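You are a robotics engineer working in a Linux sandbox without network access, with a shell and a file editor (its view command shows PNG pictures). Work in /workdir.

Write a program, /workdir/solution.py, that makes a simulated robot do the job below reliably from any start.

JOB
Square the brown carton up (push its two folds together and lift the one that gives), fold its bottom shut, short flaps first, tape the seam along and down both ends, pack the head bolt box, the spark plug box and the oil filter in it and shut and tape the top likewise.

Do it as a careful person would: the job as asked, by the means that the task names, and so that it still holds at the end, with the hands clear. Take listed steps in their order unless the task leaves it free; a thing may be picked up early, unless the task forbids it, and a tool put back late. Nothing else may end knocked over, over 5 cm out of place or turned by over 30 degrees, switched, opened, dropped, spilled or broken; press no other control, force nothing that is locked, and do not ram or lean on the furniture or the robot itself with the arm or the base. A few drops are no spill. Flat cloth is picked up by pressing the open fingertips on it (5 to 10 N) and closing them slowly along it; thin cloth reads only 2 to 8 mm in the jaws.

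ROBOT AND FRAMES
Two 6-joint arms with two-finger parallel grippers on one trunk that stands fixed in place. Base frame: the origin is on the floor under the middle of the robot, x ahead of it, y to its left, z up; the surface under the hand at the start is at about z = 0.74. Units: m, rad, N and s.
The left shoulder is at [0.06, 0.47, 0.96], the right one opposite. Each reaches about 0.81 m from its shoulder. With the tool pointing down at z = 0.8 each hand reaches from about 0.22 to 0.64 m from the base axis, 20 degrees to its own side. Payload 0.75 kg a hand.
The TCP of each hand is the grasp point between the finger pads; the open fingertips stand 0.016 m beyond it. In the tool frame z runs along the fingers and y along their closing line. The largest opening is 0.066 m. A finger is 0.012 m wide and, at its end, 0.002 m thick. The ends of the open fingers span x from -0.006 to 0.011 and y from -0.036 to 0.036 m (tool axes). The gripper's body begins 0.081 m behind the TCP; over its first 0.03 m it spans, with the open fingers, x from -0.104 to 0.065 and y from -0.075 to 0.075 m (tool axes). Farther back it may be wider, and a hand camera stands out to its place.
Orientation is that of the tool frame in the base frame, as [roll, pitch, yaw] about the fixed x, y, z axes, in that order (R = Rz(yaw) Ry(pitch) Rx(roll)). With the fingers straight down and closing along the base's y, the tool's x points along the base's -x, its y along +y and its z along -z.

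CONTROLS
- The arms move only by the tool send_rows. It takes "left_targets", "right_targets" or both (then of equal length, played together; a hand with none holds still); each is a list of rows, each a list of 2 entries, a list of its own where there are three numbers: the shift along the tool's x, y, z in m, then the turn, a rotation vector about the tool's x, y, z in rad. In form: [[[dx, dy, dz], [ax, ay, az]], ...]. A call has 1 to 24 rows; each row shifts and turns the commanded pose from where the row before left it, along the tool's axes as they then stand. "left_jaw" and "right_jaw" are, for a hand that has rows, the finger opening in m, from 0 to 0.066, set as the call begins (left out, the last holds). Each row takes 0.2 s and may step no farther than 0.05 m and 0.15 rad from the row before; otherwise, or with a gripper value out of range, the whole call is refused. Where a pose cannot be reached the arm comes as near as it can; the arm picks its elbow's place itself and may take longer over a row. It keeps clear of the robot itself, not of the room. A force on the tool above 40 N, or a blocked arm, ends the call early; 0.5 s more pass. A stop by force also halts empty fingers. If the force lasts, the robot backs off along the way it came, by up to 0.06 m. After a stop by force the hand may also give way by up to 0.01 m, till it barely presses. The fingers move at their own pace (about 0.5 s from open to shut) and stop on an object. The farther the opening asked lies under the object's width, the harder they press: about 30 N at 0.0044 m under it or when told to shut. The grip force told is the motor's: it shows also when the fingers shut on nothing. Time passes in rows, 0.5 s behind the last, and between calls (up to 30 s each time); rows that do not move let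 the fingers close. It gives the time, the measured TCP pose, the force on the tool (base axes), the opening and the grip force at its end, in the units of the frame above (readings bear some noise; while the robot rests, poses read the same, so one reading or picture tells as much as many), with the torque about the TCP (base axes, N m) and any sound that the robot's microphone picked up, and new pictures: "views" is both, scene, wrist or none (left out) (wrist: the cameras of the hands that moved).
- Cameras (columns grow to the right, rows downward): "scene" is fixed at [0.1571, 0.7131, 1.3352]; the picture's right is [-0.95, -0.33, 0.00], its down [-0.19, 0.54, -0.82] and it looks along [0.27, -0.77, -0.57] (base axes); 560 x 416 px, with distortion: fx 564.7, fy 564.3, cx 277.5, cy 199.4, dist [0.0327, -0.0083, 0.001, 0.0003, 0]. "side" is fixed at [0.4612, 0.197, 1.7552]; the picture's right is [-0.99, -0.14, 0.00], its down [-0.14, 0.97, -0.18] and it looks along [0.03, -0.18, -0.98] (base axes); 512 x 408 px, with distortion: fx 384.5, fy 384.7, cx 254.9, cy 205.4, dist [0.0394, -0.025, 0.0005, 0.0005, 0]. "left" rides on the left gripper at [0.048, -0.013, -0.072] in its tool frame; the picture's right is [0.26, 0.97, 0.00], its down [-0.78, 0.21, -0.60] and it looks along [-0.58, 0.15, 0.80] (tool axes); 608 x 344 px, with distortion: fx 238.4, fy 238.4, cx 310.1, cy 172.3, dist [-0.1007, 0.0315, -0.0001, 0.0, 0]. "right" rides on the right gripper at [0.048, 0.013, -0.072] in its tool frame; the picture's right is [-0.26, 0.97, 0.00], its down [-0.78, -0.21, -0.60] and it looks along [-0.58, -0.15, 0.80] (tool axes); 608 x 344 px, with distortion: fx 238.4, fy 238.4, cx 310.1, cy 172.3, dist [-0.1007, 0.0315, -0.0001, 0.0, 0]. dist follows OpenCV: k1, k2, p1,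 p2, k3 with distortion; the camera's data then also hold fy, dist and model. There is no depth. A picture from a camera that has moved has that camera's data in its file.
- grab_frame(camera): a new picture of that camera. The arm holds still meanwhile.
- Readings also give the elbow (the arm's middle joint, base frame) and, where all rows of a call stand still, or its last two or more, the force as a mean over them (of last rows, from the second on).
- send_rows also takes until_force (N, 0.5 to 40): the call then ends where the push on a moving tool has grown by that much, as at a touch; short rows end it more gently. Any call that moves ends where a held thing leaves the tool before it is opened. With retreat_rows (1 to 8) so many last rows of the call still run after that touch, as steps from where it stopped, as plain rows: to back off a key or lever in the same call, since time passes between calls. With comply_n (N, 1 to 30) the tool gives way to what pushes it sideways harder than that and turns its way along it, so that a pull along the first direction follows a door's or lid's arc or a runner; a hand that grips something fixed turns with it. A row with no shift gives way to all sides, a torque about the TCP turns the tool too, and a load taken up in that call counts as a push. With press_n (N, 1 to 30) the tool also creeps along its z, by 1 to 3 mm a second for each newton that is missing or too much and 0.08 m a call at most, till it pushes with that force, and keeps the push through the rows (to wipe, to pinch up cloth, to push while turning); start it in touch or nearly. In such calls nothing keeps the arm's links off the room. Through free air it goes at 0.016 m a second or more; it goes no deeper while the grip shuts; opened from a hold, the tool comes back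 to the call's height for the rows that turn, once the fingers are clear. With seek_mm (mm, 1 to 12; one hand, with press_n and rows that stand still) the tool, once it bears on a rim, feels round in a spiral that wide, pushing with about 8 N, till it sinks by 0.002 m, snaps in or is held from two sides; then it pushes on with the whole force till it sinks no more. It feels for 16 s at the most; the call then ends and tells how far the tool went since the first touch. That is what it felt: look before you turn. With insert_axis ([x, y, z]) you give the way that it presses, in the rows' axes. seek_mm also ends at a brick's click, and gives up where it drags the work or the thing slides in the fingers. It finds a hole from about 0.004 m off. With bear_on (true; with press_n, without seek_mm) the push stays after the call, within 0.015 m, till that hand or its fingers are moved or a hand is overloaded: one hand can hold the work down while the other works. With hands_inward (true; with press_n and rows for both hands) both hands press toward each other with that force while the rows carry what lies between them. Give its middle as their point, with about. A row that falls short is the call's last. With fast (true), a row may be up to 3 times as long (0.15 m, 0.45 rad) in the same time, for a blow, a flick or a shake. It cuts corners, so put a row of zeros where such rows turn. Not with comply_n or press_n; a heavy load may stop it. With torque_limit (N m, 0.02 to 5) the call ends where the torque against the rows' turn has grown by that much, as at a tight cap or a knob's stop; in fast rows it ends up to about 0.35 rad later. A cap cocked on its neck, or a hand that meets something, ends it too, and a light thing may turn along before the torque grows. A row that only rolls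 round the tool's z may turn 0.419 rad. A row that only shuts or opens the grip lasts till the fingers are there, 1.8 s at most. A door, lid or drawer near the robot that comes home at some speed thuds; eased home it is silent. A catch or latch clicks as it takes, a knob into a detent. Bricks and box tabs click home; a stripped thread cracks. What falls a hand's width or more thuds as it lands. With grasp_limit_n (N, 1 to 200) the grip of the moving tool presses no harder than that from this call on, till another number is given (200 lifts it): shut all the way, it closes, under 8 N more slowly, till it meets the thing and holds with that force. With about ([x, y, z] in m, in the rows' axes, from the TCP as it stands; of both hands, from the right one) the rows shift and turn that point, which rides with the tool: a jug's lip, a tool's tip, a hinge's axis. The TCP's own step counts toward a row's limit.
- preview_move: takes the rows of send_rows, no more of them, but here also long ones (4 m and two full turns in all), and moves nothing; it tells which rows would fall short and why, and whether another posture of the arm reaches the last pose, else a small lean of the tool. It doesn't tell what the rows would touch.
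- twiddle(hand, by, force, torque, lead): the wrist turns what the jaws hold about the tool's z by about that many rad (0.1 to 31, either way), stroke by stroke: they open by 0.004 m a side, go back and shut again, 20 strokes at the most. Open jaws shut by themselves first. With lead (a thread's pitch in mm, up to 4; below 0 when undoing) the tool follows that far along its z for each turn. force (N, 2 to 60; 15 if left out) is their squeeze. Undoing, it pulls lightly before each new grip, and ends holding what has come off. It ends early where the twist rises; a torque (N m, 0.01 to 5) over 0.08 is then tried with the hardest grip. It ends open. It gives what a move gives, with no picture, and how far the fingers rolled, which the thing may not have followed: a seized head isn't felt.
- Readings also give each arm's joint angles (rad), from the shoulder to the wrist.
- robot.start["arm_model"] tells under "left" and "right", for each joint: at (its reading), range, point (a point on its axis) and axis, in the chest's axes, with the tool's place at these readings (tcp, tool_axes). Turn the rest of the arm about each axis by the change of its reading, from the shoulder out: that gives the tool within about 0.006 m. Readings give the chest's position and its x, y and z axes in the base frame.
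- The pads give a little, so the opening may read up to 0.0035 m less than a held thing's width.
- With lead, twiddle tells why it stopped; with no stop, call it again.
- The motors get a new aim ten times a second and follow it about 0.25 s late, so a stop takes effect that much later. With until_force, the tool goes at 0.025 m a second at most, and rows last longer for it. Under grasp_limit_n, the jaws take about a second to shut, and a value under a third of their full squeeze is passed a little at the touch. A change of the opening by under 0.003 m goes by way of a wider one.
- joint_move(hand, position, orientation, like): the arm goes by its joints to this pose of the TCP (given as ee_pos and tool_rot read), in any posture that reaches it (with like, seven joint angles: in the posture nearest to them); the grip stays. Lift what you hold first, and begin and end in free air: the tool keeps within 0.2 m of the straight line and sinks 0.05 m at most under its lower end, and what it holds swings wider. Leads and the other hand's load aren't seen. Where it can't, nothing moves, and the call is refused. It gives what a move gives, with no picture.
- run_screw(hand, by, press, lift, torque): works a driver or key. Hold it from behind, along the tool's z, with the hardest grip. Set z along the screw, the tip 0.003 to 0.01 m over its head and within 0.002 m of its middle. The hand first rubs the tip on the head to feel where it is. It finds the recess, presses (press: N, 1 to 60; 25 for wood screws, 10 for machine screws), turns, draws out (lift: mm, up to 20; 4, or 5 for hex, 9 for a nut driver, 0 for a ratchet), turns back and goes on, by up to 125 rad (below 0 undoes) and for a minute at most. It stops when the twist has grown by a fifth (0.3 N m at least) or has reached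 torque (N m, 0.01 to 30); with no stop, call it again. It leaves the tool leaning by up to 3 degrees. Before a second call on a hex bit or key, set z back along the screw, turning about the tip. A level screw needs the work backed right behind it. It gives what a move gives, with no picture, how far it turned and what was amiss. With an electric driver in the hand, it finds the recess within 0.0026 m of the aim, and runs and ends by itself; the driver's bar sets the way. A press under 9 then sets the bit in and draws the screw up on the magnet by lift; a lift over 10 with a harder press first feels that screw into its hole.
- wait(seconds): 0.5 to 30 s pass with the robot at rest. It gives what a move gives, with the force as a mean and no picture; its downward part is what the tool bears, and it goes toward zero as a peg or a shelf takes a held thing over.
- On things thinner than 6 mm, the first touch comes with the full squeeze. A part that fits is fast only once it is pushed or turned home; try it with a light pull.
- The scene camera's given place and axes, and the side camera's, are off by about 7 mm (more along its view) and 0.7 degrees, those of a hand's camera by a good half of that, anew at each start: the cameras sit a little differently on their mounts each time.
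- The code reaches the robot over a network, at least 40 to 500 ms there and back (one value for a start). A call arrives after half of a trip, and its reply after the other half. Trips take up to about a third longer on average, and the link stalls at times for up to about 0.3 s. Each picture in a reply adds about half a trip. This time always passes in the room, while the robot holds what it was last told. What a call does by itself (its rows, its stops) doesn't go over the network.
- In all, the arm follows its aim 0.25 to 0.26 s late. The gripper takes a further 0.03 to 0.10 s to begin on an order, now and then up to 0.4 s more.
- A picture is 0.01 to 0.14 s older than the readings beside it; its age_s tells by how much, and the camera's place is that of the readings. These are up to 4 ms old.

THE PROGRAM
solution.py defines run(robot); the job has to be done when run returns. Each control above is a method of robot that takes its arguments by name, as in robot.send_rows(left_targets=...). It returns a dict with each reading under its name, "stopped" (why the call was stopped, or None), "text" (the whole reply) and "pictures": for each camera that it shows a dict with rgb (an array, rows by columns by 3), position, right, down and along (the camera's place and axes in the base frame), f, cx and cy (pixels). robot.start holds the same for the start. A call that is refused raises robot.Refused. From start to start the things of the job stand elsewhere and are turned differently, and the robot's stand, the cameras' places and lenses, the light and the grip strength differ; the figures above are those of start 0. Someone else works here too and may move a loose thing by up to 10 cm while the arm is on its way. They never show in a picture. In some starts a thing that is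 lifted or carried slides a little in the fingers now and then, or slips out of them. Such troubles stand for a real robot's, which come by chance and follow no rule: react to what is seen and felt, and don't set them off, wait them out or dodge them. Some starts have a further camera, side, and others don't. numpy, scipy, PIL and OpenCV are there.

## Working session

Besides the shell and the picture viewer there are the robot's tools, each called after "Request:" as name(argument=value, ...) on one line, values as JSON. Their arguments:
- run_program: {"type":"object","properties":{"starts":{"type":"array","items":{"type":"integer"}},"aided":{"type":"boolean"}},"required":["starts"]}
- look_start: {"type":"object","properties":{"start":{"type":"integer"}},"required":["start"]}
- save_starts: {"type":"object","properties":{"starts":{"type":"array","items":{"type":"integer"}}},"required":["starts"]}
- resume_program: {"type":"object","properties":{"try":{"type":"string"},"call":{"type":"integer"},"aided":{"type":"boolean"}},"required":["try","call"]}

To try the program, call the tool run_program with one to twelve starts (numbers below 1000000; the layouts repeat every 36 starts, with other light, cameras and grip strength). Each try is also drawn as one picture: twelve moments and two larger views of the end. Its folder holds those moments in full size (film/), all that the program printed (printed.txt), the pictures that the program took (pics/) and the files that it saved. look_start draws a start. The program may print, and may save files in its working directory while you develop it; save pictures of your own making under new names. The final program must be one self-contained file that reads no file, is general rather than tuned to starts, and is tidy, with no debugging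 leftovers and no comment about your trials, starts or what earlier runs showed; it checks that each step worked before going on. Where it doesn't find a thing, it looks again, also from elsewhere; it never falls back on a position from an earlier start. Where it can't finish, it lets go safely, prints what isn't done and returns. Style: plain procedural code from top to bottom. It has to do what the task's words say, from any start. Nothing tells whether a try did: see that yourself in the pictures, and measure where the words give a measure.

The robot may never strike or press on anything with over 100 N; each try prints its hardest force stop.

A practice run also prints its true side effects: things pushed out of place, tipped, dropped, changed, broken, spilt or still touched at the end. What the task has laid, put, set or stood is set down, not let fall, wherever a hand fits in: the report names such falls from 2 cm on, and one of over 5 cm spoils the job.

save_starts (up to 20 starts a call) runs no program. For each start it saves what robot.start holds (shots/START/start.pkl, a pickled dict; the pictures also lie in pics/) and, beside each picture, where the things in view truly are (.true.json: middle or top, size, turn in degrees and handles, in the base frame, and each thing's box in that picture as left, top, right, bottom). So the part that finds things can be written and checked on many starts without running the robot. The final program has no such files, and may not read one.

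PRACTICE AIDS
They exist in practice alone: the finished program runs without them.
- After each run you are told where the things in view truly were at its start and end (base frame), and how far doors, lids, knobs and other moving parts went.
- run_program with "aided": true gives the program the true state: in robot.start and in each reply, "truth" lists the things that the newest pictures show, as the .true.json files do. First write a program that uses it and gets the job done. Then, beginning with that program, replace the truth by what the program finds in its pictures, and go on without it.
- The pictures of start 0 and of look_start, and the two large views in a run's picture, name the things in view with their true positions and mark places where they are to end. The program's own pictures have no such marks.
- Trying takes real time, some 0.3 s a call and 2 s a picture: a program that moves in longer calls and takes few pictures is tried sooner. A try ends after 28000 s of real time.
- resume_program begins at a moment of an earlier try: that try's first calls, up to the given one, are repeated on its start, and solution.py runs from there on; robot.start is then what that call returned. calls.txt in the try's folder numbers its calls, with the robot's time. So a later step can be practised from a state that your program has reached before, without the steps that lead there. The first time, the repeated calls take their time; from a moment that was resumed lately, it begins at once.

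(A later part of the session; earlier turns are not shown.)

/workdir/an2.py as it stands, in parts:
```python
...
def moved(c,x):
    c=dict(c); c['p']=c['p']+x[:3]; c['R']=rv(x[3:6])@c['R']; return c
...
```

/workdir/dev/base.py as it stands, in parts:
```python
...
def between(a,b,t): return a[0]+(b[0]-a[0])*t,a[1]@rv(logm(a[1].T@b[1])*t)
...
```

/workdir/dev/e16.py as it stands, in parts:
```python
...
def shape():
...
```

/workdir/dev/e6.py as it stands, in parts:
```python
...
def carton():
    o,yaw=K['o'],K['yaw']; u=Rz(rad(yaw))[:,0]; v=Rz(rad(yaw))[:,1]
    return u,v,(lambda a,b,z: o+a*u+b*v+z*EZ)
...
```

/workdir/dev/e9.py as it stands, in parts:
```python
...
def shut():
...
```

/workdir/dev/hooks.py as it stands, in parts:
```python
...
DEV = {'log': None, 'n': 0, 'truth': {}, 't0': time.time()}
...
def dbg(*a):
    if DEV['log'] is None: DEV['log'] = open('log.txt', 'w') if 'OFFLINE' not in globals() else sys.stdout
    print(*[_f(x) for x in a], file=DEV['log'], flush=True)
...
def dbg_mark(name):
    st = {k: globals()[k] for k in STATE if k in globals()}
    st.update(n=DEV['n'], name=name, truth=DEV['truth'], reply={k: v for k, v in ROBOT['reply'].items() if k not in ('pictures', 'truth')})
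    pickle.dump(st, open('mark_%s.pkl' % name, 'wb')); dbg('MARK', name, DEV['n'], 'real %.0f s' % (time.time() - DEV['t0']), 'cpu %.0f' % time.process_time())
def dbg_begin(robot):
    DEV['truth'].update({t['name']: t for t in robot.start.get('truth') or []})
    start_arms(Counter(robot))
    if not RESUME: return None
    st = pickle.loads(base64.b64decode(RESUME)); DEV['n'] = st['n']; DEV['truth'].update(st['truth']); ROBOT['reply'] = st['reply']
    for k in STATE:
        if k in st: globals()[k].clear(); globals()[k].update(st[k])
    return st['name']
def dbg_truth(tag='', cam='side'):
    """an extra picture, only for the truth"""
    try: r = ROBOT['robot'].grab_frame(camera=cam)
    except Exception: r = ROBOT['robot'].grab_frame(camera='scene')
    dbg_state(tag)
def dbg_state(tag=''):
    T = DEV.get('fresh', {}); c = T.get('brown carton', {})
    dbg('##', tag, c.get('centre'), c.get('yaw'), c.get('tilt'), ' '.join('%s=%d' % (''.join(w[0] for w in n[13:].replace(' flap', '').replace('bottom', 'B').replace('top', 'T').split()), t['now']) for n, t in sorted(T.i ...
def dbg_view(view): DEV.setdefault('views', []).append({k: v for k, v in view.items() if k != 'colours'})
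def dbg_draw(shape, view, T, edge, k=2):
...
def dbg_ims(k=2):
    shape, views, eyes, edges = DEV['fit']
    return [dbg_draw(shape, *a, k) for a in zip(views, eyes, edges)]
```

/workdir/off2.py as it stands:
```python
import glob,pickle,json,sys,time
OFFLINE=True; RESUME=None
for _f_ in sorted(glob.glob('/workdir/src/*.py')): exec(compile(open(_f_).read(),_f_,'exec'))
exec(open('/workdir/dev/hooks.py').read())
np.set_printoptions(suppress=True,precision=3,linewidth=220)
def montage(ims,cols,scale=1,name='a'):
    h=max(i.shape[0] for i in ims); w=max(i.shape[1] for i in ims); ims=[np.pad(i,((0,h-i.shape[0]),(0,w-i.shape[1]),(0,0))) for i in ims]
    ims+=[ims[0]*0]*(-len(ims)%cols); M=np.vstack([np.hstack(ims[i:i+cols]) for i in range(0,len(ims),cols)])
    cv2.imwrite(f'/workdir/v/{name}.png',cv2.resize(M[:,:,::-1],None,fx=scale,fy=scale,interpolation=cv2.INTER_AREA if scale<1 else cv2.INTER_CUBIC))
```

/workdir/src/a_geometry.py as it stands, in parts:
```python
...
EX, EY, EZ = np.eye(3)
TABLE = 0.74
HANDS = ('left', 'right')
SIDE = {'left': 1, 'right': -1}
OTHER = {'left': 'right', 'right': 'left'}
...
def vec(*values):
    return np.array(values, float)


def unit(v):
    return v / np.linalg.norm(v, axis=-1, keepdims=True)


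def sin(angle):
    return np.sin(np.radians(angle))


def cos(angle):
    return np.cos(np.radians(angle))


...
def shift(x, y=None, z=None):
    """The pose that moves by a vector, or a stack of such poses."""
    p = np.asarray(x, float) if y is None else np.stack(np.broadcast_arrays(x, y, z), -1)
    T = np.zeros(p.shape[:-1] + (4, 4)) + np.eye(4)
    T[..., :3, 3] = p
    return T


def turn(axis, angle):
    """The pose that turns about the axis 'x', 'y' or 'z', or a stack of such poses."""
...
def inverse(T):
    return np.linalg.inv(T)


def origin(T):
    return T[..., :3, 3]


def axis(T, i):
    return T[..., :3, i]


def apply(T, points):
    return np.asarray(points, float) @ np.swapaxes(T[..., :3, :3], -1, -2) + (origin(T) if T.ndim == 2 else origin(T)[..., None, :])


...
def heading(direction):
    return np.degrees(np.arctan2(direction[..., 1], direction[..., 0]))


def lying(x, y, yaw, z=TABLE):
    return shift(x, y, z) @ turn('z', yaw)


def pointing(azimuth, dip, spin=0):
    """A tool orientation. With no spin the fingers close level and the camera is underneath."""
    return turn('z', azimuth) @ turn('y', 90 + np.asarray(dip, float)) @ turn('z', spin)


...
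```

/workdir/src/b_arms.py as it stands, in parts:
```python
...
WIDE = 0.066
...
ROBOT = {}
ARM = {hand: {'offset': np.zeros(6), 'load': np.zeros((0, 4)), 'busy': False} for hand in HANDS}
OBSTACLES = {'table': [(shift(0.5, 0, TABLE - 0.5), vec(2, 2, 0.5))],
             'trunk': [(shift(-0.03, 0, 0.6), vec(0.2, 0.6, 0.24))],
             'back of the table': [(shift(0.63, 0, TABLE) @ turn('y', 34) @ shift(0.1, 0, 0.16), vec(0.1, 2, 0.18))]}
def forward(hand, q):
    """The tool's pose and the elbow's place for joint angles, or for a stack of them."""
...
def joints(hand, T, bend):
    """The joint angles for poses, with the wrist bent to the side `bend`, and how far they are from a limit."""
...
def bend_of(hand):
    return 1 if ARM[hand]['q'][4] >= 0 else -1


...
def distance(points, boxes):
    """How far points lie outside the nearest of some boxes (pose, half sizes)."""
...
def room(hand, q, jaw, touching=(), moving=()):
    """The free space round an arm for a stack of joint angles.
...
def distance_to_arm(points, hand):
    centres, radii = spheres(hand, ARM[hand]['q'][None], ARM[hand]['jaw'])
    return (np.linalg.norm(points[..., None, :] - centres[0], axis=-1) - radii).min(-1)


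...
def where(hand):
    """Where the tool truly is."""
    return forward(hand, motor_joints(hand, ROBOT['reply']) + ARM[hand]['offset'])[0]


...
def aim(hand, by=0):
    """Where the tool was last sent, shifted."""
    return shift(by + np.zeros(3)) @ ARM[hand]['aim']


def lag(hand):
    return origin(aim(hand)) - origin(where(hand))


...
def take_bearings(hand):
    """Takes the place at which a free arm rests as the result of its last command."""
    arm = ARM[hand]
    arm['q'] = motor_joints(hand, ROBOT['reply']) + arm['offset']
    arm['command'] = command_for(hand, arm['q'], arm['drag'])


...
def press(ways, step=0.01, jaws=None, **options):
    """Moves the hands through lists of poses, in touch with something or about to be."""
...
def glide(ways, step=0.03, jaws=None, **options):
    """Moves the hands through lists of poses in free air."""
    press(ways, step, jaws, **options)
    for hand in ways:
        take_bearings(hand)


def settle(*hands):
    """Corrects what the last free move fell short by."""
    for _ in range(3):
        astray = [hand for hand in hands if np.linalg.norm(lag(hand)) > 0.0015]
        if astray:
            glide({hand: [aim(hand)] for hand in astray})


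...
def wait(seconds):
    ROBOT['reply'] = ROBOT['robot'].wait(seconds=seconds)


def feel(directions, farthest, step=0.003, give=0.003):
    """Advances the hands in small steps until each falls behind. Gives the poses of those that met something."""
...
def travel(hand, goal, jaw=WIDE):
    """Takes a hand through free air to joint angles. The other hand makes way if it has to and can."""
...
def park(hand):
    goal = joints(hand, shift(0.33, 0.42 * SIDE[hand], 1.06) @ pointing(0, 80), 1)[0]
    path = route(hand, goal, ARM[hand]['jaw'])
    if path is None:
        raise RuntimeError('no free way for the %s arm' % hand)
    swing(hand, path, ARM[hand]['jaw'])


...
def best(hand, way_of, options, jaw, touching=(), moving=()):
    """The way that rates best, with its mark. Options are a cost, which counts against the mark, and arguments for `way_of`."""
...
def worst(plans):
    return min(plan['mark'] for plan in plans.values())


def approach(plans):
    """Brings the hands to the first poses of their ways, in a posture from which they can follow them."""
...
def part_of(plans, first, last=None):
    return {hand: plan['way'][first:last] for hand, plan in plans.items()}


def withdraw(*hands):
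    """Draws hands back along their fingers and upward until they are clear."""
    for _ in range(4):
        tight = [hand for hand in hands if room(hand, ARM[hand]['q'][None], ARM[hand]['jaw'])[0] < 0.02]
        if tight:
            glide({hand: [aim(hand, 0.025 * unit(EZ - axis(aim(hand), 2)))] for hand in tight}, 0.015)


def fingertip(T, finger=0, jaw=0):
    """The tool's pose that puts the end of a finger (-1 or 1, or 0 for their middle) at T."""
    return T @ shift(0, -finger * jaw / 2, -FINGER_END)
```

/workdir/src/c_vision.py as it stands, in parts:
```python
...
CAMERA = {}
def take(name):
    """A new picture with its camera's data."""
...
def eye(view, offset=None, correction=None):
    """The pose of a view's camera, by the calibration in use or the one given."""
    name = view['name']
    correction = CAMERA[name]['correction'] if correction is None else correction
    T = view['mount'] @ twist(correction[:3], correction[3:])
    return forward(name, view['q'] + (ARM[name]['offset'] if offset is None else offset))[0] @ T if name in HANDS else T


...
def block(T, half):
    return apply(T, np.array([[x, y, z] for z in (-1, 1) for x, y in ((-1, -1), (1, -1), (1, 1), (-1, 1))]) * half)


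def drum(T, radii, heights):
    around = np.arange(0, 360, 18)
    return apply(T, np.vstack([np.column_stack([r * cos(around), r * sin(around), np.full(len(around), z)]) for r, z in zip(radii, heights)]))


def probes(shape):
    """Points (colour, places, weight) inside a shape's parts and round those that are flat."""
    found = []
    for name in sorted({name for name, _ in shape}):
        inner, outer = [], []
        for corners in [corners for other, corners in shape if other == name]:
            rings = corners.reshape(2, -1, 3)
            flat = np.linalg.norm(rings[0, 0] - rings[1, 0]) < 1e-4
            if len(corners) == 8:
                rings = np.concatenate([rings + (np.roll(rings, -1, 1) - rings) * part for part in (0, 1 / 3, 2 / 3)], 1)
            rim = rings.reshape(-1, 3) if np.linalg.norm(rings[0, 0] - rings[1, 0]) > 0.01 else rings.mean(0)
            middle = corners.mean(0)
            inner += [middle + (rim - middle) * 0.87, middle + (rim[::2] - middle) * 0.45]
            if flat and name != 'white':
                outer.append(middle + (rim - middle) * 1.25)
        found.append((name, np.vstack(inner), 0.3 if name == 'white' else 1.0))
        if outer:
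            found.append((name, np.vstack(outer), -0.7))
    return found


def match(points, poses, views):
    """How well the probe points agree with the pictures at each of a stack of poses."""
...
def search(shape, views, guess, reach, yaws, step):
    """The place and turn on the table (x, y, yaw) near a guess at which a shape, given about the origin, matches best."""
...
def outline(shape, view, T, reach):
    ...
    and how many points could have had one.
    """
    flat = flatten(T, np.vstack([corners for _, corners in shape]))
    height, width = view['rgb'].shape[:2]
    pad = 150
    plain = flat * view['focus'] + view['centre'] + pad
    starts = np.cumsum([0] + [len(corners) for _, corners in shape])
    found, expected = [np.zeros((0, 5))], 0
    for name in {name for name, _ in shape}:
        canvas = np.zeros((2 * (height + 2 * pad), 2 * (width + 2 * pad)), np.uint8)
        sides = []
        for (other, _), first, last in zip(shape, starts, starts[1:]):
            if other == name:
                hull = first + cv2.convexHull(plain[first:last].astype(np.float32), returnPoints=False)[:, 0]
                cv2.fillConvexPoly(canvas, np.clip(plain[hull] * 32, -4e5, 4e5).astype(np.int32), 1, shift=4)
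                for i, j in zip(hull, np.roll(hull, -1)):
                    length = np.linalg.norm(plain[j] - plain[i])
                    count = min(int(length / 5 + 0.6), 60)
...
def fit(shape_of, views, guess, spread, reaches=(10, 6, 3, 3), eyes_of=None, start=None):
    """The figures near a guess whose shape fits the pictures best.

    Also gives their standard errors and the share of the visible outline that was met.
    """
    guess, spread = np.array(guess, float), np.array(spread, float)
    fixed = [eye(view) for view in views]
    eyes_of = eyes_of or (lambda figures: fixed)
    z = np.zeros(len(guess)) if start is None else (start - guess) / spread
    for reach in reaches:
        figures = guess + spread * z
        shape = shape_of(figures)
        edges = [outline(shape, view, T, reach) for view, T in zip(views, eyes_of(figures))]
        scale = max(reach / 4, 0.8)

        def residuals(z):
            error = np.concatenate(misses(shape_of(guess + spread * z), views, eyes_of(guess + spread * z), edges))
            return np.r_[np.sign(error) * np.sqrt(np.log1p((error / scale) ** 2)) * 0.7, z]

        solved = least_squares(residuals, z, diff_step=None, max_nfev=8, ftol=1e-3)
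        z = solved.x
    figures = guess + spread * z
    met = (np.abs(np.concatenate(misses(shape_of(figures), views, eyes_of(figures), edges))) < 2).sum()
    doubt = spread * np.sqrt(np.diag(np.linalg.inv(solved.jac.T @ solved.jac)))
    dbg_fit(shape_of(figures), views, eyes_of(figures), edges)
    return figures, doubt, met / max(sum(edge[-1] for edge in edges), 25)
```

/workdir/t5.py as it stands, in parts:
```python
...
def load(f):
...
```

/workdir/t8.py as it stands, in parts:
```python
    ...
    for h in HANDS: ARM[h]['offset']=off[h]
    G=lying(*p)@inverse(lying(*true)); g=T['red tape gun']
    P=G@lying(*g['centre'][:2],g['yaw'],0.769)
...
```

View /workdir/v/a.png

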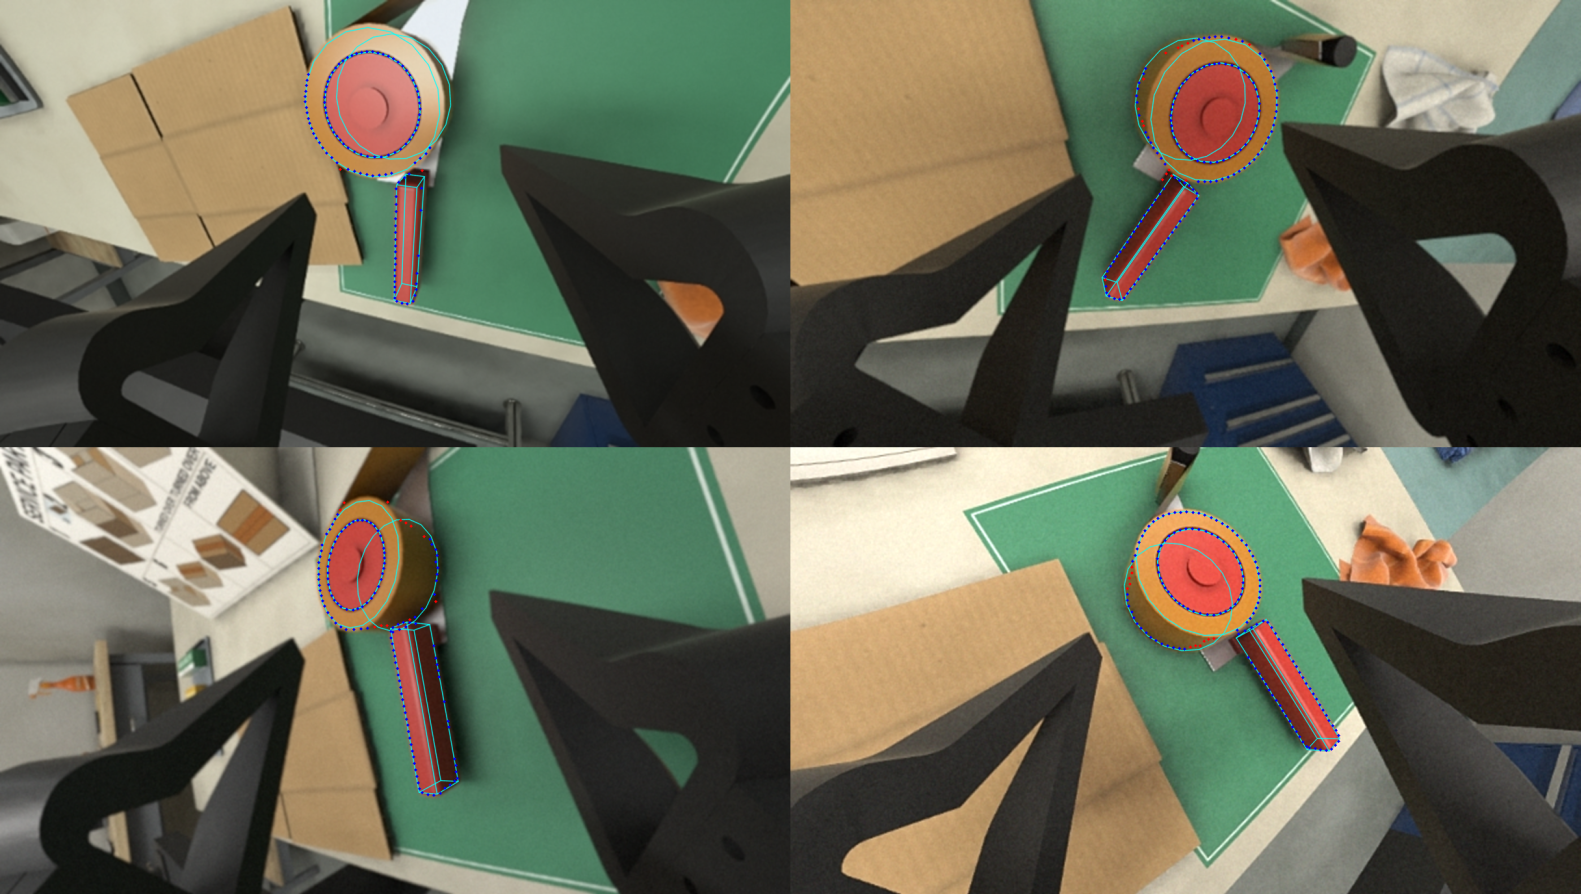

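```bash
cd /workdir && python3 - <<'E'
s=open('src/c_vision.py').read()
s=s.replace("""    for name in sorted({name for name, _ in shape}):
        inner, outer""","""    for name in dict.fromkeys(name for name, _ in shape):
        inner, outer""")
s=s.replace("    for name in {name for name, _ in shape}:\n        canvas","    for name in dict.fromkeys(name for name, _ in shape):\n        canvas")
s=s.replace("least_squares(residuals, z, diff_step=None, max_nfev=8","least_squares(residuals, z, max_nfev=8")
open('src/c_vision.py','w').write(s)
E
cat > src/d_things.py <<'E'
# ---------------------------------------------------------------- the things
#
# The carton's frame lies in the middle of its four walls: x runs along the seam, z toward the flaps that are uppermost.
# Its flaps are listed as those at -x, +x, -y and +y; their angles are 0 in line with the wall and 90 when shut.

LONG, SHORT, WALL, FLAP, CARD = 0.22, 0.15, 0.101, 0.0756, 0.004
END_WALL = LONG / 2 + CARD
SHORT_HINGE = vec(-0.112, 0, 0.047)
LONG_HINGE = vec(0, -0.077, 0.0505)
LID = 0.0525
UPRIGHT, SHUT = np.zeros(4), np.full(4, 90.0)

# A part's frame lies in the middle of its foot, with x along its length.
GOODS = {'head bolt box': ('green', vec(0.138, 0.04, 0.03)),
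         'spark plug box': ('yellow', vec(0.09, 0.048, 0.026)),
         'oil filter': ('blue', vec(0.054, 0.054, 0.054))}
BOARD = vec(0.16, 0.27, 0.008)

# The gun's frame, as it lies: x from the handle to the head, z up from its side plate.
GUN_HEIGHT = 0.029
GRIP = vec(-0.10, -0.017, 0)
ROLL = vec(0.036, 0.01, 0)
ROLLER = vec(0.1415, -0.05, 0)
ROLLER_RADIUS = 0.0125

# What is known so far: the things' places, and which steps are done.
JOB = {'done': []}


def carton_boxes(T, square=90, upper=UPRIGHT, lower=UPRIGHT):
    """The walls and flaps as boxes. `square` is the angle between the walls at the corner at -x, -y."""
    slant = vec(cos(square), sin(square), 0) * SHORT / 2
    walls = (shift(-LONG / 2, 0, 0) @ turn('z', square + 180), shift(LONG / 2, 0, 0) @ turn('z', square),
             shift(-slant), shift(slant) @ turn('z', 180))
    boxes = []
    for k, wall in enumerate(walls):
        length, hinge = (SHORT, SHORT_HINGE[2]) if k < 2 else (LONG, LONG_HINGE[2])
        middle = T @ wall @ shift(0, -CARD / 2, 0)
        boxes.append((middle, vec(length / 2, CARD / 2, hinge)))
        for way, angle in ((1, upper[k]), (-1, lower[k])):
            flap = middle @ shift(0, 0, way * hinge) @ turn('x', -way * angle) @ shift(0, 0, way * FLAP / 2)
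            boxes.append((flap, vec(length / 2 - 0.0035, CARD / 2, FLAP / 2)))
    return boxes


def carton_shape(*state):
    return [('brown', block(T, half)[[0, 1, 5, 4, 3, 2, 6, 7]]) for T, half in carton_boxes(*state)]


def on_its_side(x, y, yaw, square):
    """The carton's frame when it lies on the long wall whose middle is at x, y, with its bottom flaps at -y."""
    return lying(x, y, yaw) @ shift(SHORT / 2 * cos(square), 0, CARD + SHORT / 2 * sin(square)) @ turn('x', 90)


def tube_shape(figures):
    return carton_shape(on_its_side(*figures), figures[3])


def standing(x, y, yaw, lower):
    """The carton's frame when it stands on its lower flaps, whether they are open or shut."""
    return lying(x, y, yaw, TABLE + LID + (FLAP - CARD / 2) * cos(lower[2]))


def place_of(T):
    return vec(T[0, 3], T[1, 3], heading(axis(T, 0)))


def good_shape(name, T):
    """The can, or the printed top of a box."""
    paint, (length, width, height) = GOODS[name]
    if paint == 'blue':
        return [(paint, drum(T, (0.0255, 0.0255), (0, height - 0.005))), (paint, drum(T, (0.0255, 0.016), (height - 0.005, height - 0.001)))]
    return [(paint, block(T @ shift(0, 0.16 * width, height), vec(length / 2, 0.34 * width, 0))),
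            ('white', block(T @ shift(0, -0.34 * width, height), vec(length / 2, 0.16 * width, 0)))]


def gun_shape(T):
    return [('red', drum(T @ shift(ROLL), (0.0367, 0.0367), (0.026, 0.026))),
            ('red', block(T @ shift(-0.0875, -0.017, 0.001), vec(0.0635, 0.009, 0.014)))]


def note_carton(T, square, upper, lower):
    JOB.update(carton=T, square=square, upper=np.array(upper, float), lower=np.array(lower, float))
    OBSTACLES['carton'] = carton_boxes(T, square, upper, lower)


def note_tube(figures):
    JOB['tube'] = np.array(figures, float)
    note_carton(on_its_side(*figures), figures[3], UPRIGHT, UPRIGHT)


def note_thing(name, T):
    JOB[name] = T
    if name == 'tape gun':
        OBSTACLES[name] = [(T @ shift(-0.09, -0.017, -0.007), vec(0.064, 0.012, 0.022)), (T @ shift(0.065, 0, 0), vec(0.089, 0.0625, 0.029))]
    else:
        OBSTACLES[name] = [(T @ shift(0, 0, GOODS[name][1][2] / 2), GOODS[name][1] / 2)]


def rim_points(boxes):
    """Points along the edges of the thin boxes of a carton."""
    ring = np.array([(x, 0, z) for x in np.linspace(-1, 1, 7) for z in (-1, 0, 1) if abs(x) == 1 or z])
    return np.vstack([apply(T, ring * half) for T, half in boxes])


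def clearance(points, moving):
    """How far points are from the things on the table, apart from those that are `moving`."""
    boxes = [box for name in OBSTACLES if name not in moving + ('table',) for box in OBSTACLES[name]]
    return distance(points, boxes).min()


E
cat > src/e_looking.py <<'E'
# ---------------------------------------------------------------- finding the things

AREA = {'left': vec(0.47, 0.17, 0), 'right': vec(0.47, -0.47, 0)}


def viewpoints(hand, target, span):
    """Joint angles at which a hand's camera sees a target from above, clear of its fingers."""
    R = pointing(*np.array(list(product(range(-150, 181, 30), (85, 68, 52, 38), range(0, 360, 45)))).T)
    sight, lens = np.moveaxis(apply(R, [(-0.40, 0.11 * SIDE[hand], 0.91), (0.048, -0.013 * SIDE[hand], -0.072)]), 1, 0)
    T = (shift(target - span * sight - lens) @ R)[sight[:, 2] < -0.6]
    q, margin = [np.concatenate(both) for both in zip(joints(hand, T, 1), joints(hand, T, -1))]
    q = q[margin > 0.15]
    q = q[room(hand, q, WIDE, moving=(OTHER[hand],) * (not ARM[OTHER[hand]]['busy'])) > 0.04]
    return q if len(q) > 12 or span > 0.7 else viewpoints(hand, target, span + 0.05)


def look(hand, target, span, earlier=(), steep=0.5):
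    """Takes a picture of a target from a handy place, unlike those of the earlier views and with nothing in between."""
    q = viewpoints(hand, target, span)
    lens = apply(forward(hand, q)[0], [(0.048, 0, -0.072)])[:, 0]
    sight = unit(target - lens)
    line = lens[:, None] + (target - lens)[:, None] * np.linspace(0, 0.85, 8)[:, None]
    cost = np.abs(q - ARM[hand]['q']).max(1) + 1.5 * (q[:, 4] * bend_of(hand) < 0) + 8 * steep * (1 + sight[:, 2])
    cost += 40 * np.maximum(0.08 - distance_to_arm(line, OTHER[hand]).min(1), 0)
    cost += 3 * (room(hand, q, WIDE) < 0.04)
    if 'carton' in JOB and distance(target, [(JOB['carton'], vec(LONG, SHORT, 0.25) / 2)]) > 0.01:
        cost += 100 * np.maximum(0.04 - distance(line, OBSTACLES['carton']).min(1), 0)
    for view in earlier:
        cost += 15 * np.maximum(sight @ unit(target - origin(eye(view))) - 0.75, 0)
    for k in np.argsort(cost)[:4]:
        try:
            travel(hand, q[k])
            break
        except RuntimeError as trouble:
            print('Taking another viewpoint:', trouble)
    return take(hand)


def tour(hand, target):
    """Six pictures of a target, in postures as unlike as can be."""
    q = viewpoints(hand, target, 0.35)
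    q = q[room(hand, q, WIDE) > 0.045]
    traits = np.column_stack([2 * q[:, :3], 0.6 * forward(hand, q)[0][:, :3, :3].reshape(-1, 9), 0.5 * np.sign(q[:, 4])])
    chosen = [np.abs(q - ARM[hand]['q']).sum(1).argmin()]
    while len(chosen) < 6:
        chosen.append(np.linalg.norm(traits[:, None] - traits[chosen], axis=-1).min(1).argmax())
    views = []
    while chosen:
        k = chosen.pop(np.abs(q[chosen] - ARM[hand]['q']).max(1).argmin())
        try:
            travel(hand, q[k])
        except RuntimeError as trouble:
            print('Leaving out a viewpoint:', trouble)
        views.append(take(hand))
    return views


def calibrate(views, place):
    """Fits the flat carton's place, the arms' joint offsets and the cameras' mounts to the views.

    Takes them into use, and says so, if the pictures agree with them.
    """
    names = HANDS + ('scene',)
    arm = [0.02, 0.02, 0.02, 0.04, 0.04, 0.06] + [0.004] * 3 + [0.007] * 3
    spread = [0.03, 0.03, 5] + arm + arm + [0.001] * 6 + [0.007, 0.007] + [0.012] * 4

    def errors(figures):
        return dict(zip(names, figures[3:].reshape(3, 2, 6)))

    figures, _, share = fit(lambda figures: tube_shape([*figures[:3], 2]), views, np.r_[place, np.zeros(36)], spread, (30, 20, 12, 6, 3, 3),
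                            lambda figures: [eye(view, *errors(figures)[view['name']]) for view in views])
    dbg('calibrated', figures[:3], share, figures[3:] * 1000)
    if share < 0.85:
        return False
    for name, (offset, correction) in errors(figures).items():
        CAMERA[name]['correction'] = correction
        if name in HANDS:
            ARM[name]['offset'] = offset
            take_bearings(name)
            ARM[name]['aim'] = where(name)
    note_tube([*figures[:3], 2])
    return True


def survey():
    """Finds the flat carton, calibrates on it, and finds the parts and the tape gun."""
    OBSTACLES['unknown things'] = [(shift(0.45, 0, TABLE), vec(0.3, 0.8, 0.07))]
    middle = vec(0.43, -0.15, TABLE)
    views = []
    for _ in range(4):
        for hand in HANDS:
            park(hand)
        scene = take('scene')
        for hand in HANDS:
            views.append(look(hand, middle, 0.45, views))
            park(hand)
        place = search(tube_shape((0, 0, 0, 2)), [scene] + views[-2:], vec(0.43, -0.12, -90), (0.2, 0.24), np.arange(-63, 64, 9), 0.02)
        taken = [scene]
        for hand in HANDS:
            taken += tour(hand, origin(on_its_side(*place, 2)))
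            park(hand)
        if calibrate(taken, place):
            break
    else:
        raise RuntimeError('the flat carton was not found')
    overview = [scene, look('left', AREA['left'] + TABLE * EZ, 0.42, steep=1)]
    for name in GOODS:
        overview = find_thing(name, 'left', overview)
    bolts, can = origin(JOB['head bolt box']), origin(JOB['oil filter'])
    board = lying(*((bolts + can) / 2)[:2], heading(can - bolts) + 90)
    OBSTACLES['board'] = [(board, BOARD * vec(0.5, 0.53, 1))]
    find_thing('tape gun', 'right', [scene, look('right', AREA['right'] + TABLE * EZ, 0.4, steep=1)])
    del OBSTACLES['unknown things']
    JOB['near edge'] = min(block(T, half)[:, 0].min() for name in ('carton', 'board') for T, half in OBSTACLES[name])


def resting(name, x, y, yaw):
    """The frame of a part or of the gun when it lies at a place."""
    if name == 'tape gun':
        return lying(x, y, yaw, TABLE + GUN_HEIGHT)
    under = OBSTACLES.get('board', OBSTACLES['table']) + [(JOB['carton'], vec(LONG, SHORT, 0.3) / 2)]
    return lying(x, y, yaw, TABLE + BOARD[2] * (distance(vec(x, y, TABLE), under) < 0.005))


def thing_shape(name, T):
    return gun_shape(T) if name == 'tape gun' else good_shape(name, T)


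def spot_thing(name, views, guess, reach):
    """Where a part or the gun best matches the views, and whether the newest of them show it surely."""
    yaws = np.zeros(1) if name == 'oil filter' else np.arange(-180, 180, 15)
    place = search(thing_shape(name, at(resting(name, *guess)[2, 3] * EZ, np.eye(4))), views, guess, reach, yaws, 0.012)
    height = resting(name, *place)[2, 3]
    place, doubt, share = fit(lambda place: thing_shape(name, lying(*place, height)), [view for view in views if view['name'] in HANDS][-2:],
                              place, (0.01, 0.01, 8), (8, 5, 3))
    dbg_thing(name, place, doubt, share)
    return place, share > 0.6 and doubt[:2].max() < 0.0012 and (name == 'oil filter' or doubt[2] < 1.5)


def find_thing(name, hand, views=()):
    """Finds a part or the gun in the views at hand, or else by looking closer and all round. Gives the views."""
    views = list(views)
    known = name in JOB
    guess = place = place_of(JOB[name]) if known else AREA[hand]
    for corner in ((0, 0), (0, 0), (0, 0), (-1, -1), (0, 0), (1, 1), (0, 0), (-1, 1), (0, 0), (1, -1), (0, 0)):
        if views:
            place, sure = spot_thing(name, views[-3:], guess, 0.12 if known and len(views) < 3 else 0.28)
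            if sure:
                note_thing(name, resting(name, *place))
                return views
        if any(corner):
            views.append(look(hand, vec(*(guess[:2] + 0.1 * vec(*corner)), TABLE), 0.42))
        else:
            views.append(look(hand, vec(*place[:2], TABLE + 0.03), 0.27, [view for view in views[-2:] if view['name'] == hand]))
    raise RuntimeError('the %s was not found' % name)


def find_carton(shape_of, guesses, spread):
    """The figures, beginning with x, y and yaw, of the carton's shape, starting from the likeliest of some guesses."""
    views = []
    target = origin(JOB['carton']) + 0.02 * EZ
    for _ in range(4):
        for hand in HANDS:
            if not ARM[hand]['busy']:
                views.append(look(hand, target, 0.33, views[-3:], steep=0.15))
        latest = views[-2:] + [take('scene')]
        results = [fit(shape_of, latest, guesses[0], spread, (16, 8, 4, 3))]
        for guess in guesses:
            if max(share for _, _, share in results) < 0.85:
                place = search(shape_of(np.r_[0, 0, 0, guess[3:]]), latest, np.array(guess[:3]), 0.14, np.arange(-50, 51, 10), 0.02)
                results.append(fit(shape_of, latest, np.r_[place, guess[3:]], spread, (16, 8, 4, 3)))
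        figures, doubt, share = max(results, key=lambda result: result[2])
        dbg_carton(figures, doubt, share, len(results))
        if share > 0.7 and doubt[:2].max() < 0.002:
            return figures
        target[:2] = figures[:2]
    raise RuntimeError('the carton was not found as it should be')


def find_tube():
    x, y, yaw, square = JOB['tube']
    guesses = [(x, y, yaw, angle) for angle in (square, 2, 30, 55, 80)]
    note_tube(find_carton(tube_shape, guesses, (0.02, 0.02, 6, 15)))


def find_standing():
    lower = JOB['lower']

    def state(figures):
        return standing(*figures[:3], lower), figures[3], figures[4:], lower

    guess = np.r_[place_of(JOB['carton']), JOB['square'], JOB['upper']]
    note_carton(*state(find_carton(lambda figures: carton_shape(*state(figures)), [guess], [0.02, 0.02, 6, 5] + [12] * 4)))


def check_carton(*cameras):
    """Takes a last look from where the hands are, and objects if the carton has been moved."""
    views = [take(name) for name in cameras + ('scene',)]
    known = place_of(JOB['carton'])
    about_origin = inverse(lying(*known, 0)) @ JOB['carton']

    def shape_of(place):
        return carton_shape(lying(*place, 0) @ about_origin, JOB['square'], JOB['upper'], JOB['lower'])

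    place, _, share = fit(shape_of, views, known, (0.01, 0.01, 4), (14, 6, 4))
    if share < 0.5:
        place = search(shape_of((0, 0, 0)), views, known, 0.12, np.arange(-30, 31, 10), 0.02)
        place, _, share = fit(shape_of, views, place, (0.02, 0.02, 6), (16, 8, 4))
    dbg_check(place - known, share)
    if share > 0.5 and (np.linalg.norm(place[:2] - known[:2]) > 0.007 or abs(place[2] - known[2]) > 4):
        note_carton(lying(*place, 0) @ about_origin, JOB['square'], JOB['upper'], JOB['lower'])
        raise RuntimeError('the carton has been moved')


E
cat > src/f_carton.py <<'E'
# ---------------------------------------------------------------- squaring the carton up

def opening_stages(tube, share):
    """The angles through which the lying carton opens, and its lower wall's frame as the left hand slides it along."""
    angles = np.linspace(tube[3], 85, 13)
    return angles, lying(*tube[:3]) @ shift(share * SHORT * (cos(tube[3]) - cos(angles)), 0, 0)


def squeeze(angles):
    """How far each hand is sent past its fold. Only a flat carton needs much force."""
    return np.interp(angles, (2, 9, 16, 35), (0.009, 0.012, 0.011, 0.001))


def left_fold_way(tube, share, slant, dip, spin):
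    """The shut fingers lie on the table like a chisel and push the left fold."""
    angles, frames = opening_stages(tube, share)
    past = np.r_[-0.02, -0.012, -0.008, squeeze(angles)] - 0.002 - 0.006 * abs(sin(slant))
    heights = np.r_[0.07, 0.02, 0.002, np.interp(angles, (16, 35), (0, 0.004))]
    dips = np.interp(np.r_[0, 0, 0, angles], (45, 85), (dip, min(dip, 45)))
    return fingertip(frames[[0, 0, 0, *range(13)]] @ shift(past - LONG / 2, 0, heights) @ pointing(slant, dips, spin))


def upper_fold(angles):
    return np.stack([LONG / 2 + SHORT * cos(angles), 0 * angles, CARD + SHORT * sin(angles)], -1)


def right_fold_way(tube, share, spin):
    """The outer of the open fingers lifts the right fold; then the inner one bears on the top and bends it over."""
    angles, frames = opening_stages(tube, share)
    stages = np.r_[[angles[0]] * 3, angles]
    past = np.r_[-0.018, -0.014, -0.01, squeeze(angles)]
    drop = 0.012 * sin(stages) - np.r_[0.07, 0.02, np.zeros(14)] - 0.0007
    outer = -np.sign(spin)
    lift = fingertip(frames[[0, 0, 0, *range(13)]] @ shift(upper_fold(stages)) @ shift(-past, 0, -drop) @ pointing(180, 70, spin), outer, WIDE)
    over = np.arange(85, 151, 5)
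    dips = np.minimum(78 + (over - 85) / 3, 88)
    bend = fingertip(frames[-1] @ shift(upper_fold(over) + vec(-0.0625, 0, 0.001)) @ pointing(180, dips, spin), -outer, WIDE)
    return np.concatenate([lift, bend])


def plan_opening(tube):
    """Plans for opening the carton where it lies, and their mark, which also covers standing it up."""
    top = (-np.inf, None)
    for share in (0.7, 0.45, 0.9, 0.2):
        right = best('right', lambda spin: right_fold_way(tube, share, spin), [(0, 90), (0, -90)], WIDE, ('table',), ('carton',))
        frame = opening_stages(tube, share)[1][-1]
        opened = [*place_of(frame), 80]
        swept = np.vstack([rim_points(carton_boxes(on_its_side(*place_of(frame), angle), angle)) for angle in (85, 135)])
        mark = min(right['mark'], clearance(swept, ('carton',)) / 0.015)
        if mark > top[0]:
            options = [(abs(slant) / 300 + (62 - dip) / 100, slant, dip, spin) for slant in (0, 15, 30, -15) for dip in (62, 50) for spin in (90, -90)]
            left = best('left', lambda *choice: left_fold_way(tube, share, *choice), options, 0, ('table',), ('carton',))
            mark = min(mark, left['mark'])
            if mark > top[0]:
                mark = min(mark, worst(plan_standing(opened)[0]))
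                top = max(top, (mark, {'left': left, 'right': right}, opened), key=lambda option: option[0])
        if top[0] > 0.7:
            break
    return top


def drag_way(places, azimuth, dip):
    """The open fingertips bear on the middle of the flat carton and take it along."""
    frames = lying(*places[[0, 0, *range(len(places)), -1]].T)
    heights = np.r_[0.12, 0.03, np.full(len(places), -0.008), 0.06]
    return fingertip(frames @ shift(SHORT / 2, 0, heights) @ pointing(azimuth, dip))


def drag_clear(mark):
    """Slides the flat carton to the nearest place with room and reach to open it, if there is a better one."""
    here = JOB['tube'][:3]
    outline_points = rim_points(carton_boxes(on_its_side(0, 0, 0, 2), 2))
    tightest = min(clearance(apply(lying(*here, 0), outline_points), ('carton',)), 0.01) - 0.002
    places = np.array(list(product(np.arange(0.34, 0.47, 0.03), np.arange(-0.22, 0.03, 0.03), (-100, -88, -76, -64))))
    costs = (4 * np.linalg.norm(places[:, :2] - vec(0.39, -0.07), axis=1) + np.linalg.norm(places[:, :2] - here[:2], axis=1)
             + np.abs(places[:, 2] + 84) / 150 + 10 * np.maximum(JOB['near edge'] + 0.085 - places[:, 0], 0))
    top, chosen = mark + 0.1, None
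    for k in np.argsort(costs)[:70]:
        path = np.linspace(here, places[k], 6)
        swept = apply(lying(*path.T, 0), outline_points)
        if top < 0.7 and clearance(swept, ('carton',)) > tightest and clearance(swept[-1], ('carton',)) > 0.012:
            mark = plan_opening([*places[k], 2])[0]
            if mark > top:
                top, chosen = mark, path
    dbg('drag', here, top, chosen if chosen is None else chosen[-1])
    if chosen is None:
        return False
    options = [((90 - dip) / 100, azimuth, dip) for azimuth in (90, -90, 180) for dip in (90, 75)]
    plans = {'right': best('right', lambda *choice: drag_way(chosen, *choice), options, WIDE, ('table',), ('carton',))}
    approach(plans)
    glide(part_of(plans, 1, 2))
    check_carton('right')
    press(part_of(plans, 2, -1), 0.008)
    press(part_of(plans, -1))
    note_tube([*chosen[-1], 2])
    return True


def open_carton(plans, opened):
    """Pushes the folds together, lifts the right one, and bends the walls past square so that they stay open."""
    approach(plans)
    glide(part_of(plans, 1, 2), 0.02)
    check_carton(*HANDS)
    glide(part_of(plans, 2, 3), 0.01)
    settle(*HANDS)
    press(part_of(plans, 3, 4), 0.003)
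    along = axis(JOB['carton'], 0)
    dbg('squeezed', lag('left') @ along, -lag('right') @ along)
    press(part_of(plans, 4, 7), 0.006)
    dbg_truth('popped')
    if (lag('left') - lag('right')) @ along > 0.028:
        press({hand: plans[hand]['way'][5:1:-1] for hand in HANDS})
        raise RuntimeError('neither fold gave')
    press(part_of(plans, 7, 16), 0.012)
    note_tube([*opened[:3], 85])
    bend = plans['right']['way'][16:]
    press({'right': bend[:1]}, 0.005)
    if not feel({'right': -EZ}, 0.024):
        raise RuntimeError('the carton has not opened')
    lowered = shift(origin(aim('right')) - origin(bend[0]))
    glide({'left': [aim('left', -0.03 * along), aim('left', 0.16 * EZ - 0.1 * along)]})
    press({'right': lowered @ bend[1:]}, 0.015)
    dbg_truth('bent')
    wait(20)
    press({'right': lowered @ bend[-2:1:-1]}, 0.015)
    press({'right': [aim('right', 0.04 * EZ)]})
    note_tube(opened)


def square_up():
    find_tube() if JOB.get('touched') else None
    for _ in range(3):
        if JOB['tube'][3] > 65:
            return
        mark, plans, opened = plan_opening(JOB['tube'])
        dbg('opening', JOB['tube'], mark)
        JOB['touched'] = True
        if mark > 0.5 or not drag_clear(mark):
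            open_carton(plans, opened)
        withdraw(*HANDS)
        find_tube()
    if JOB['tube'][3] <= 65:
        raise RuntimeError('the carton has not stayed open')


# ---------------------------------------------------------------- carrying the carton between the hands

def end_wall_way(hand, poses, facing, tilts, spin):
    """The open fingertips press on an end wall while the carton goes through its poses.

    They lie across the wall, turned by `facing`, and the hand leans by `tilts` about the line between them.
    """
    order = [0, 0, 0, *range(len(poses)), -1, -1]
    tilts = np.broadcast_to(tilts, len(poses))[order]
    gaps = np.r_[0.035, 0.022, 0.006, np.full(len(poses), -0.009), 0.02, 0.035] + 0.006 * np.abs(sin(tilts))
    raised = shift(0, 0, np.r_[0.07, np.zeros(len(poses) + 3), 0.05])
    return fingertip(raised @ poses[order] @ turn('x', facing) @ turn('z', 90 - 90 * SIDE[hand]) @ shift(-END_WALL - gaps, 0, 0) @ pointing(0, tilts, spin))


def plan_carry(poses, facing, tilt_options):
    plans = {}
    for hand in HANDS:
        options = [(cost + spin / 1800, tilts, spin) for cost, tilts in tilt_options for spin in (0, 180)]
        plans[hand] = best(hand, lambda *choice: end_wall_way(hand, poses, facing, *choice), options, WIDE, (), ('carton',))
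    return plans


def carry(plans):
    approach(plans)
    glide(part_of(plans, 1, 2), 0.02)
    check_carton(*HANDS)
    glide(part_of(plans, 2, 3), 0.01)
    press(part_of(plans, 3, 4), 0.004)
    across = unit(origin(aim('right')) - origin(aim('left')))
    dbg('gripped', lag('left') @ across, -lag('right') @ across)
    if (lag('left') - lag('right')) @ across < 0.007:
        raise RuntimeError('the carton is not between the hands')
    press(part_of(plans, 4, -3), 0.02)
    dbg_truth('carried')
    press(part_of(plans, -3, -2), 0.008)
    press(part_of(plans, -2, -1), 0.005)
    glide(part_of(plans, -1))


def plan_standing(tube):
    """Plans for rolling the opened carton onto its top flaps, and the pose that it ends in."""
    start = on_its_side(*tube[:3], 90) @ shift(SHORT / 2 * cos(tube[3]), 0, 0)
    x, y, yaw = place_of(start)
    end = standing(max(x, JOB['near edge'] + 0.07), y, yaw, UPRIGHT)
    rolls = np.arange(90, -1, -15)
    rolling = lying(np.linspace(x, end[0, 3], 7), y, yaw, TABLE + 0.165) @ turn('x', rolls)
    poses = np.concatenate([[start], rolling, [shift(0, 0, 0.012) @ end, shift(0, 0, -0.001) @ end]]) @ shift(0, 0.021, 0)
    rolled = np.r_[0, np.linspace(0, 1, 7), 1, 1]
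    tilt_options = [(abs(first - 30) / 300 + abs(last - 22) / 300, first + (last - first) * rolled) for first in (20, 35, 48) for last in (10, 22, 35)]
    return plan_carry(poses, -45, tilt_options), end


def stand_up():
    plans, end = plan_standing(JOB['tube'])
    carry(plans)
    note_carton(end, 85, UPRIGHT, UPRIGHT)


E
cat >> dev/hooks.py <<'E'
def dbg_gauge():
    return DEV.get('gauge', np.eye(4))
def dbg_save(tag):
    if 'OFFLINE' in globals(): return
    DEV['k'] = DEV.get('k', 0) + 1
    ims = dbg_ims(1); h = max(i.shape[0] for i in ims)
    cv2.imwrite('fit_%03d_%s.jpg' % (DEV['n'], tag.replace(' ', '')), np.hstack([np.pad(i, ((0, h - i.shape[0]), (0, 0), (0, 0))) for i in ims[-3:]])[:, :, ::-1])
def dbg_thing(name, place, doubt, share):
    t = DEV['truth'].get(name if name != 'tape gun' else 'red tape gun')
    dbg('THING', name, place, 'doubt', doubt * vec(1000, 1000, 1), 'share', share, 'true', t and (t['centre'], t['yaw'], t.get('tilt'))); dbg_save(name)
def dbg_carton(figures, doubt, share, n):
    dbg('CARTON', figures, 'doubt', np.round(doubt * np.r_[1000, 1000, np.ones(len(doubt) - 2)], 1), 'share', share, 'fits', n); dbg_state(); dbg_save('carton')
def dbg_check(d, share):
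    dbg('CHECK', d * vec(1000, 1000, 1), 'share', share); dbg_save('check')
def stages(robot, steps):
    at = dbg_begin(robot); names = [n for n, _ in steps]
    try:
        for n, f in steps[names.index(at) + 1 if at else 0:]:
            f(); dbg_mark(n)
    except Exception:
        dbg(traceback.format_exc()); print(traceback.format_exc()[-300:])
    pickle.dump(DEV.get('views', [])[-40:], open('views.pkl', 'wb'))
E
python3 - <<'E'
s=open('/workdir/dev/hooks.py').read()
s=s.replace("def dbg_view(view): DEV.setdefault('views', []).append({k: v for k, v in view.items() if k != 'colours'})","def dbg_view(view): DEV.setdefault('views', []).append(dict({k: v for k, v in view.items() if k != 'colours'}, n=DEV['n'], truth=DEV.get('fresh')))")
open('/workdir/dev/hooks.py','w').write(s)
E
cat > lay3.py <<'E'
exec(open('/workdir/off2.py').read())
class Fake:
    def grab_frame(s,camera): return dict(pictures=s.p)
L={}
for s in range(36):
    d=pickle.load(open(f'shots/{s}/start.pkl','rb')); T={}
    for f in glob.glob(f'shots/{s}/pics/*.true.json'):
        j=json.load(open(f)); j=j if isinstance(j,list) else j.get('things',j)
        for t in j: T[t['name']]=t
    CAMERA.clear(); F=ROBOT['robot']=Fake(); F.p=d['pictures']; ROBOT['reply']=d; V=[take(n) for n in d['pictures']]
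    P=lambda n:vec(*T[n]['centre'][:2],T[n]['yaw'])
    o={n:P(n) for n in list(GOODS)+['order board'] if n in T}
    o['carton']=P('brown carton') if 'brown carton' in T else search(tube_shape((0,0,0,2)),V,vec(0.43,-0.12,-90),(0.2,0.24),np.arange(-63,64,9),0.02)
    g=search(gun_shape(shift(0,0,0.769)),V,vec(0.47,-0.48,0),0.25,np.arange(-45,46,15),0.012)
    o['tape gun']=P('red tape gun') if 'red tape gun' in T else g
    print(s,list(d['pictures'])[2:],o['carton'],g,P('red tape gun') if 'red tape gun' in T else '', round(float(match(probes(gun_shape(shift(0,0,0.769))),lying(*g,0)[None],V)[0]),2)); L[s]=o
pickle.dump(L,open('layouts.pkl','wb'))
E
python3 lay3.py
```

```text
0 ['left', 'side'] [   0.434   -0.055 -100.   ] [ 0.448 -0.385 -1.875]  0.66
1 ['left', 'side'] [  0.418  -0.064 -68.   ] [ 0.429 -0.43  -5.625]  0.63
2 ['left', 'side'] [  0.407  -0.069 -89.   ] [ 0.439 -0.46   0.   ]  0.52
3 ['left', 'side'] [  0.384  -0.124 -86.   ] [ 0.511 -0.461  1.875] [ 0.512 -0.472 -2.   ] 0.51
4 ['left', 'side'] [  0.455  -0.154 -86.   ] [ 0.478 -0.467 -7.5  ]  0.61
5 ['left', 'side'] [  0.515  -0.17  -88.875] [  0.508  -0.529 -13.125]  0.51
6 ['left', 'side'] [  0.434  -0.141 -94.   ] [  0.411  -0.454 -16.875]  0.65
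7 ['left', 'side'] [  0.441  -0.108 -89.   ] [ 0.459 -0.428 -3.75 ]  0.57
8 ['left', 'side'] [  0.332  -0.14  -95.   ] [ 0.456 -0.532 -5.625] [ 0.476 -0.547 -7.   ] 0.46
9 ['left', 'side'] [  0.48   -0.155 -76.5  ] [ 0.567 -0.47   0.   ]  0.47
10 ['left', 'side'] [  0.412  -0.142 -65.   ] [ 0.45  -0.608  5.625]  0.5
11 ['left', 'side'] [  0.436  -0.161 -84.   ] [ 0.528 -0.565 30.   ]  0.54
12 ['left', 'side'] [  0.403  -0.201 -93.   ] [ 0.441 -0.601 15.   ]  0.42
13 ['left', 'side'] [  0.418  -0.086 -90.   ] [ 0.451 -0.47   1.875]  0.66
14 ['left', 'side'] [  0.471  -0.15  -87.   ] [ 0.432 -0.455  1.875] [  0.431  -0.487 -14.   ] 0.38
15 ['left', 'side'] [  0.438  -0.186 -63.   ] [ 0.466 -0.527  1.875] [ 0.478 -0.533  2.   ] 0.57
16 ['left', 'side'] [  0.457  -0.084 -93.   ] [ 0.489 -0.434 16.875]  0.51
17 ['left', 'side'] [  0.418  -0.186 -90.   ] [ 0.453 -0.563  0.   ]  0.49
18 ['left', 'side'] [   0.435   -0.116 -106.   ] [  0.46  -0.49 -15.  ]  0.53
19 ['left', 'side'] [  0.385  -0.097 -85.   ] [ 0.465 -0.452 24.375] [ 0.457 -0.432 19.   ] 0.52
20 ['left', 'side'] [   0.466   -0.101 -110.   ] [ 0.475 -0.478 22.5  ]  0.46
21 ['left', 'side'] [  0.465  -0.21  -98.   ] [ 0.546 -0.511 22.5  ]  0.37
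22 ['left', 'side'] [  0.409  -0.076 -72.   ] [  0.502  -0.424 -11.25 ]  0.52
23 ['left', 'side'] [  0.442  -0.194 -84.   ] [  0.433  -0.562 -11.25 ]  0.64
24 ['left', 'side'] [  0.418  -0.036 -90.   ] [ 0.457 -0.412  3.75 ] [ 0.448 -0.42   0.   ] 0.46
25 ['left', 'side'] [  0.424  -0.214 -81.   ] [ 0.426 -0.626  5.625] [ 0.394 -0.619  6.   ] 0.39
26 ['left', 'side'] [  0.375  -0.119 -87.   ] [ 0.426 -0.484  3.75 ]  0.53
27 ['left', 'side'] [  0.418  -0.086 -90.   ] [ 0.456 -0.475  3.75 ]  0.51
28 ['left', 'side'] [  0.43   -0.198 -74.25 ] [ 0.541 -0.503 -5.625] [ 0.546 -0.507 -4.   ] 0.63
29 ['left', 'side'] [  0.4    -0.038 -83.   ] [ 0.439 -0.353 16.875] [ 0.439 -0.371  9.   ] 0.5
30 ['left', 'side'] [  0.438  -0.08  -82.   ] [ 0.531 -0.419 13.125]  0.59
31 ['left', 'side'] [  0.471  -0.13  -67.   ] [  0.526  -0.481 -18.75 ]  0.55
32 ['left', 'side'] [   0.482   -0.088 -124.875] [  0.438  -0.433 -13.125]  0.57
33 ['left', 'side'] [   0.522   -0.135 -105.75 ] [ 0.568 -0.482  1.875]  0.5
34 ['left', 'side'] [   0.404   -0.112 -119.   ] [ 0.432 -0.509  3.75 ]  0.47
35 ['left', 'side'] [  0.391  -0.146 -88.   ] [  0.417  -0.608 -24.375]  0.48
```

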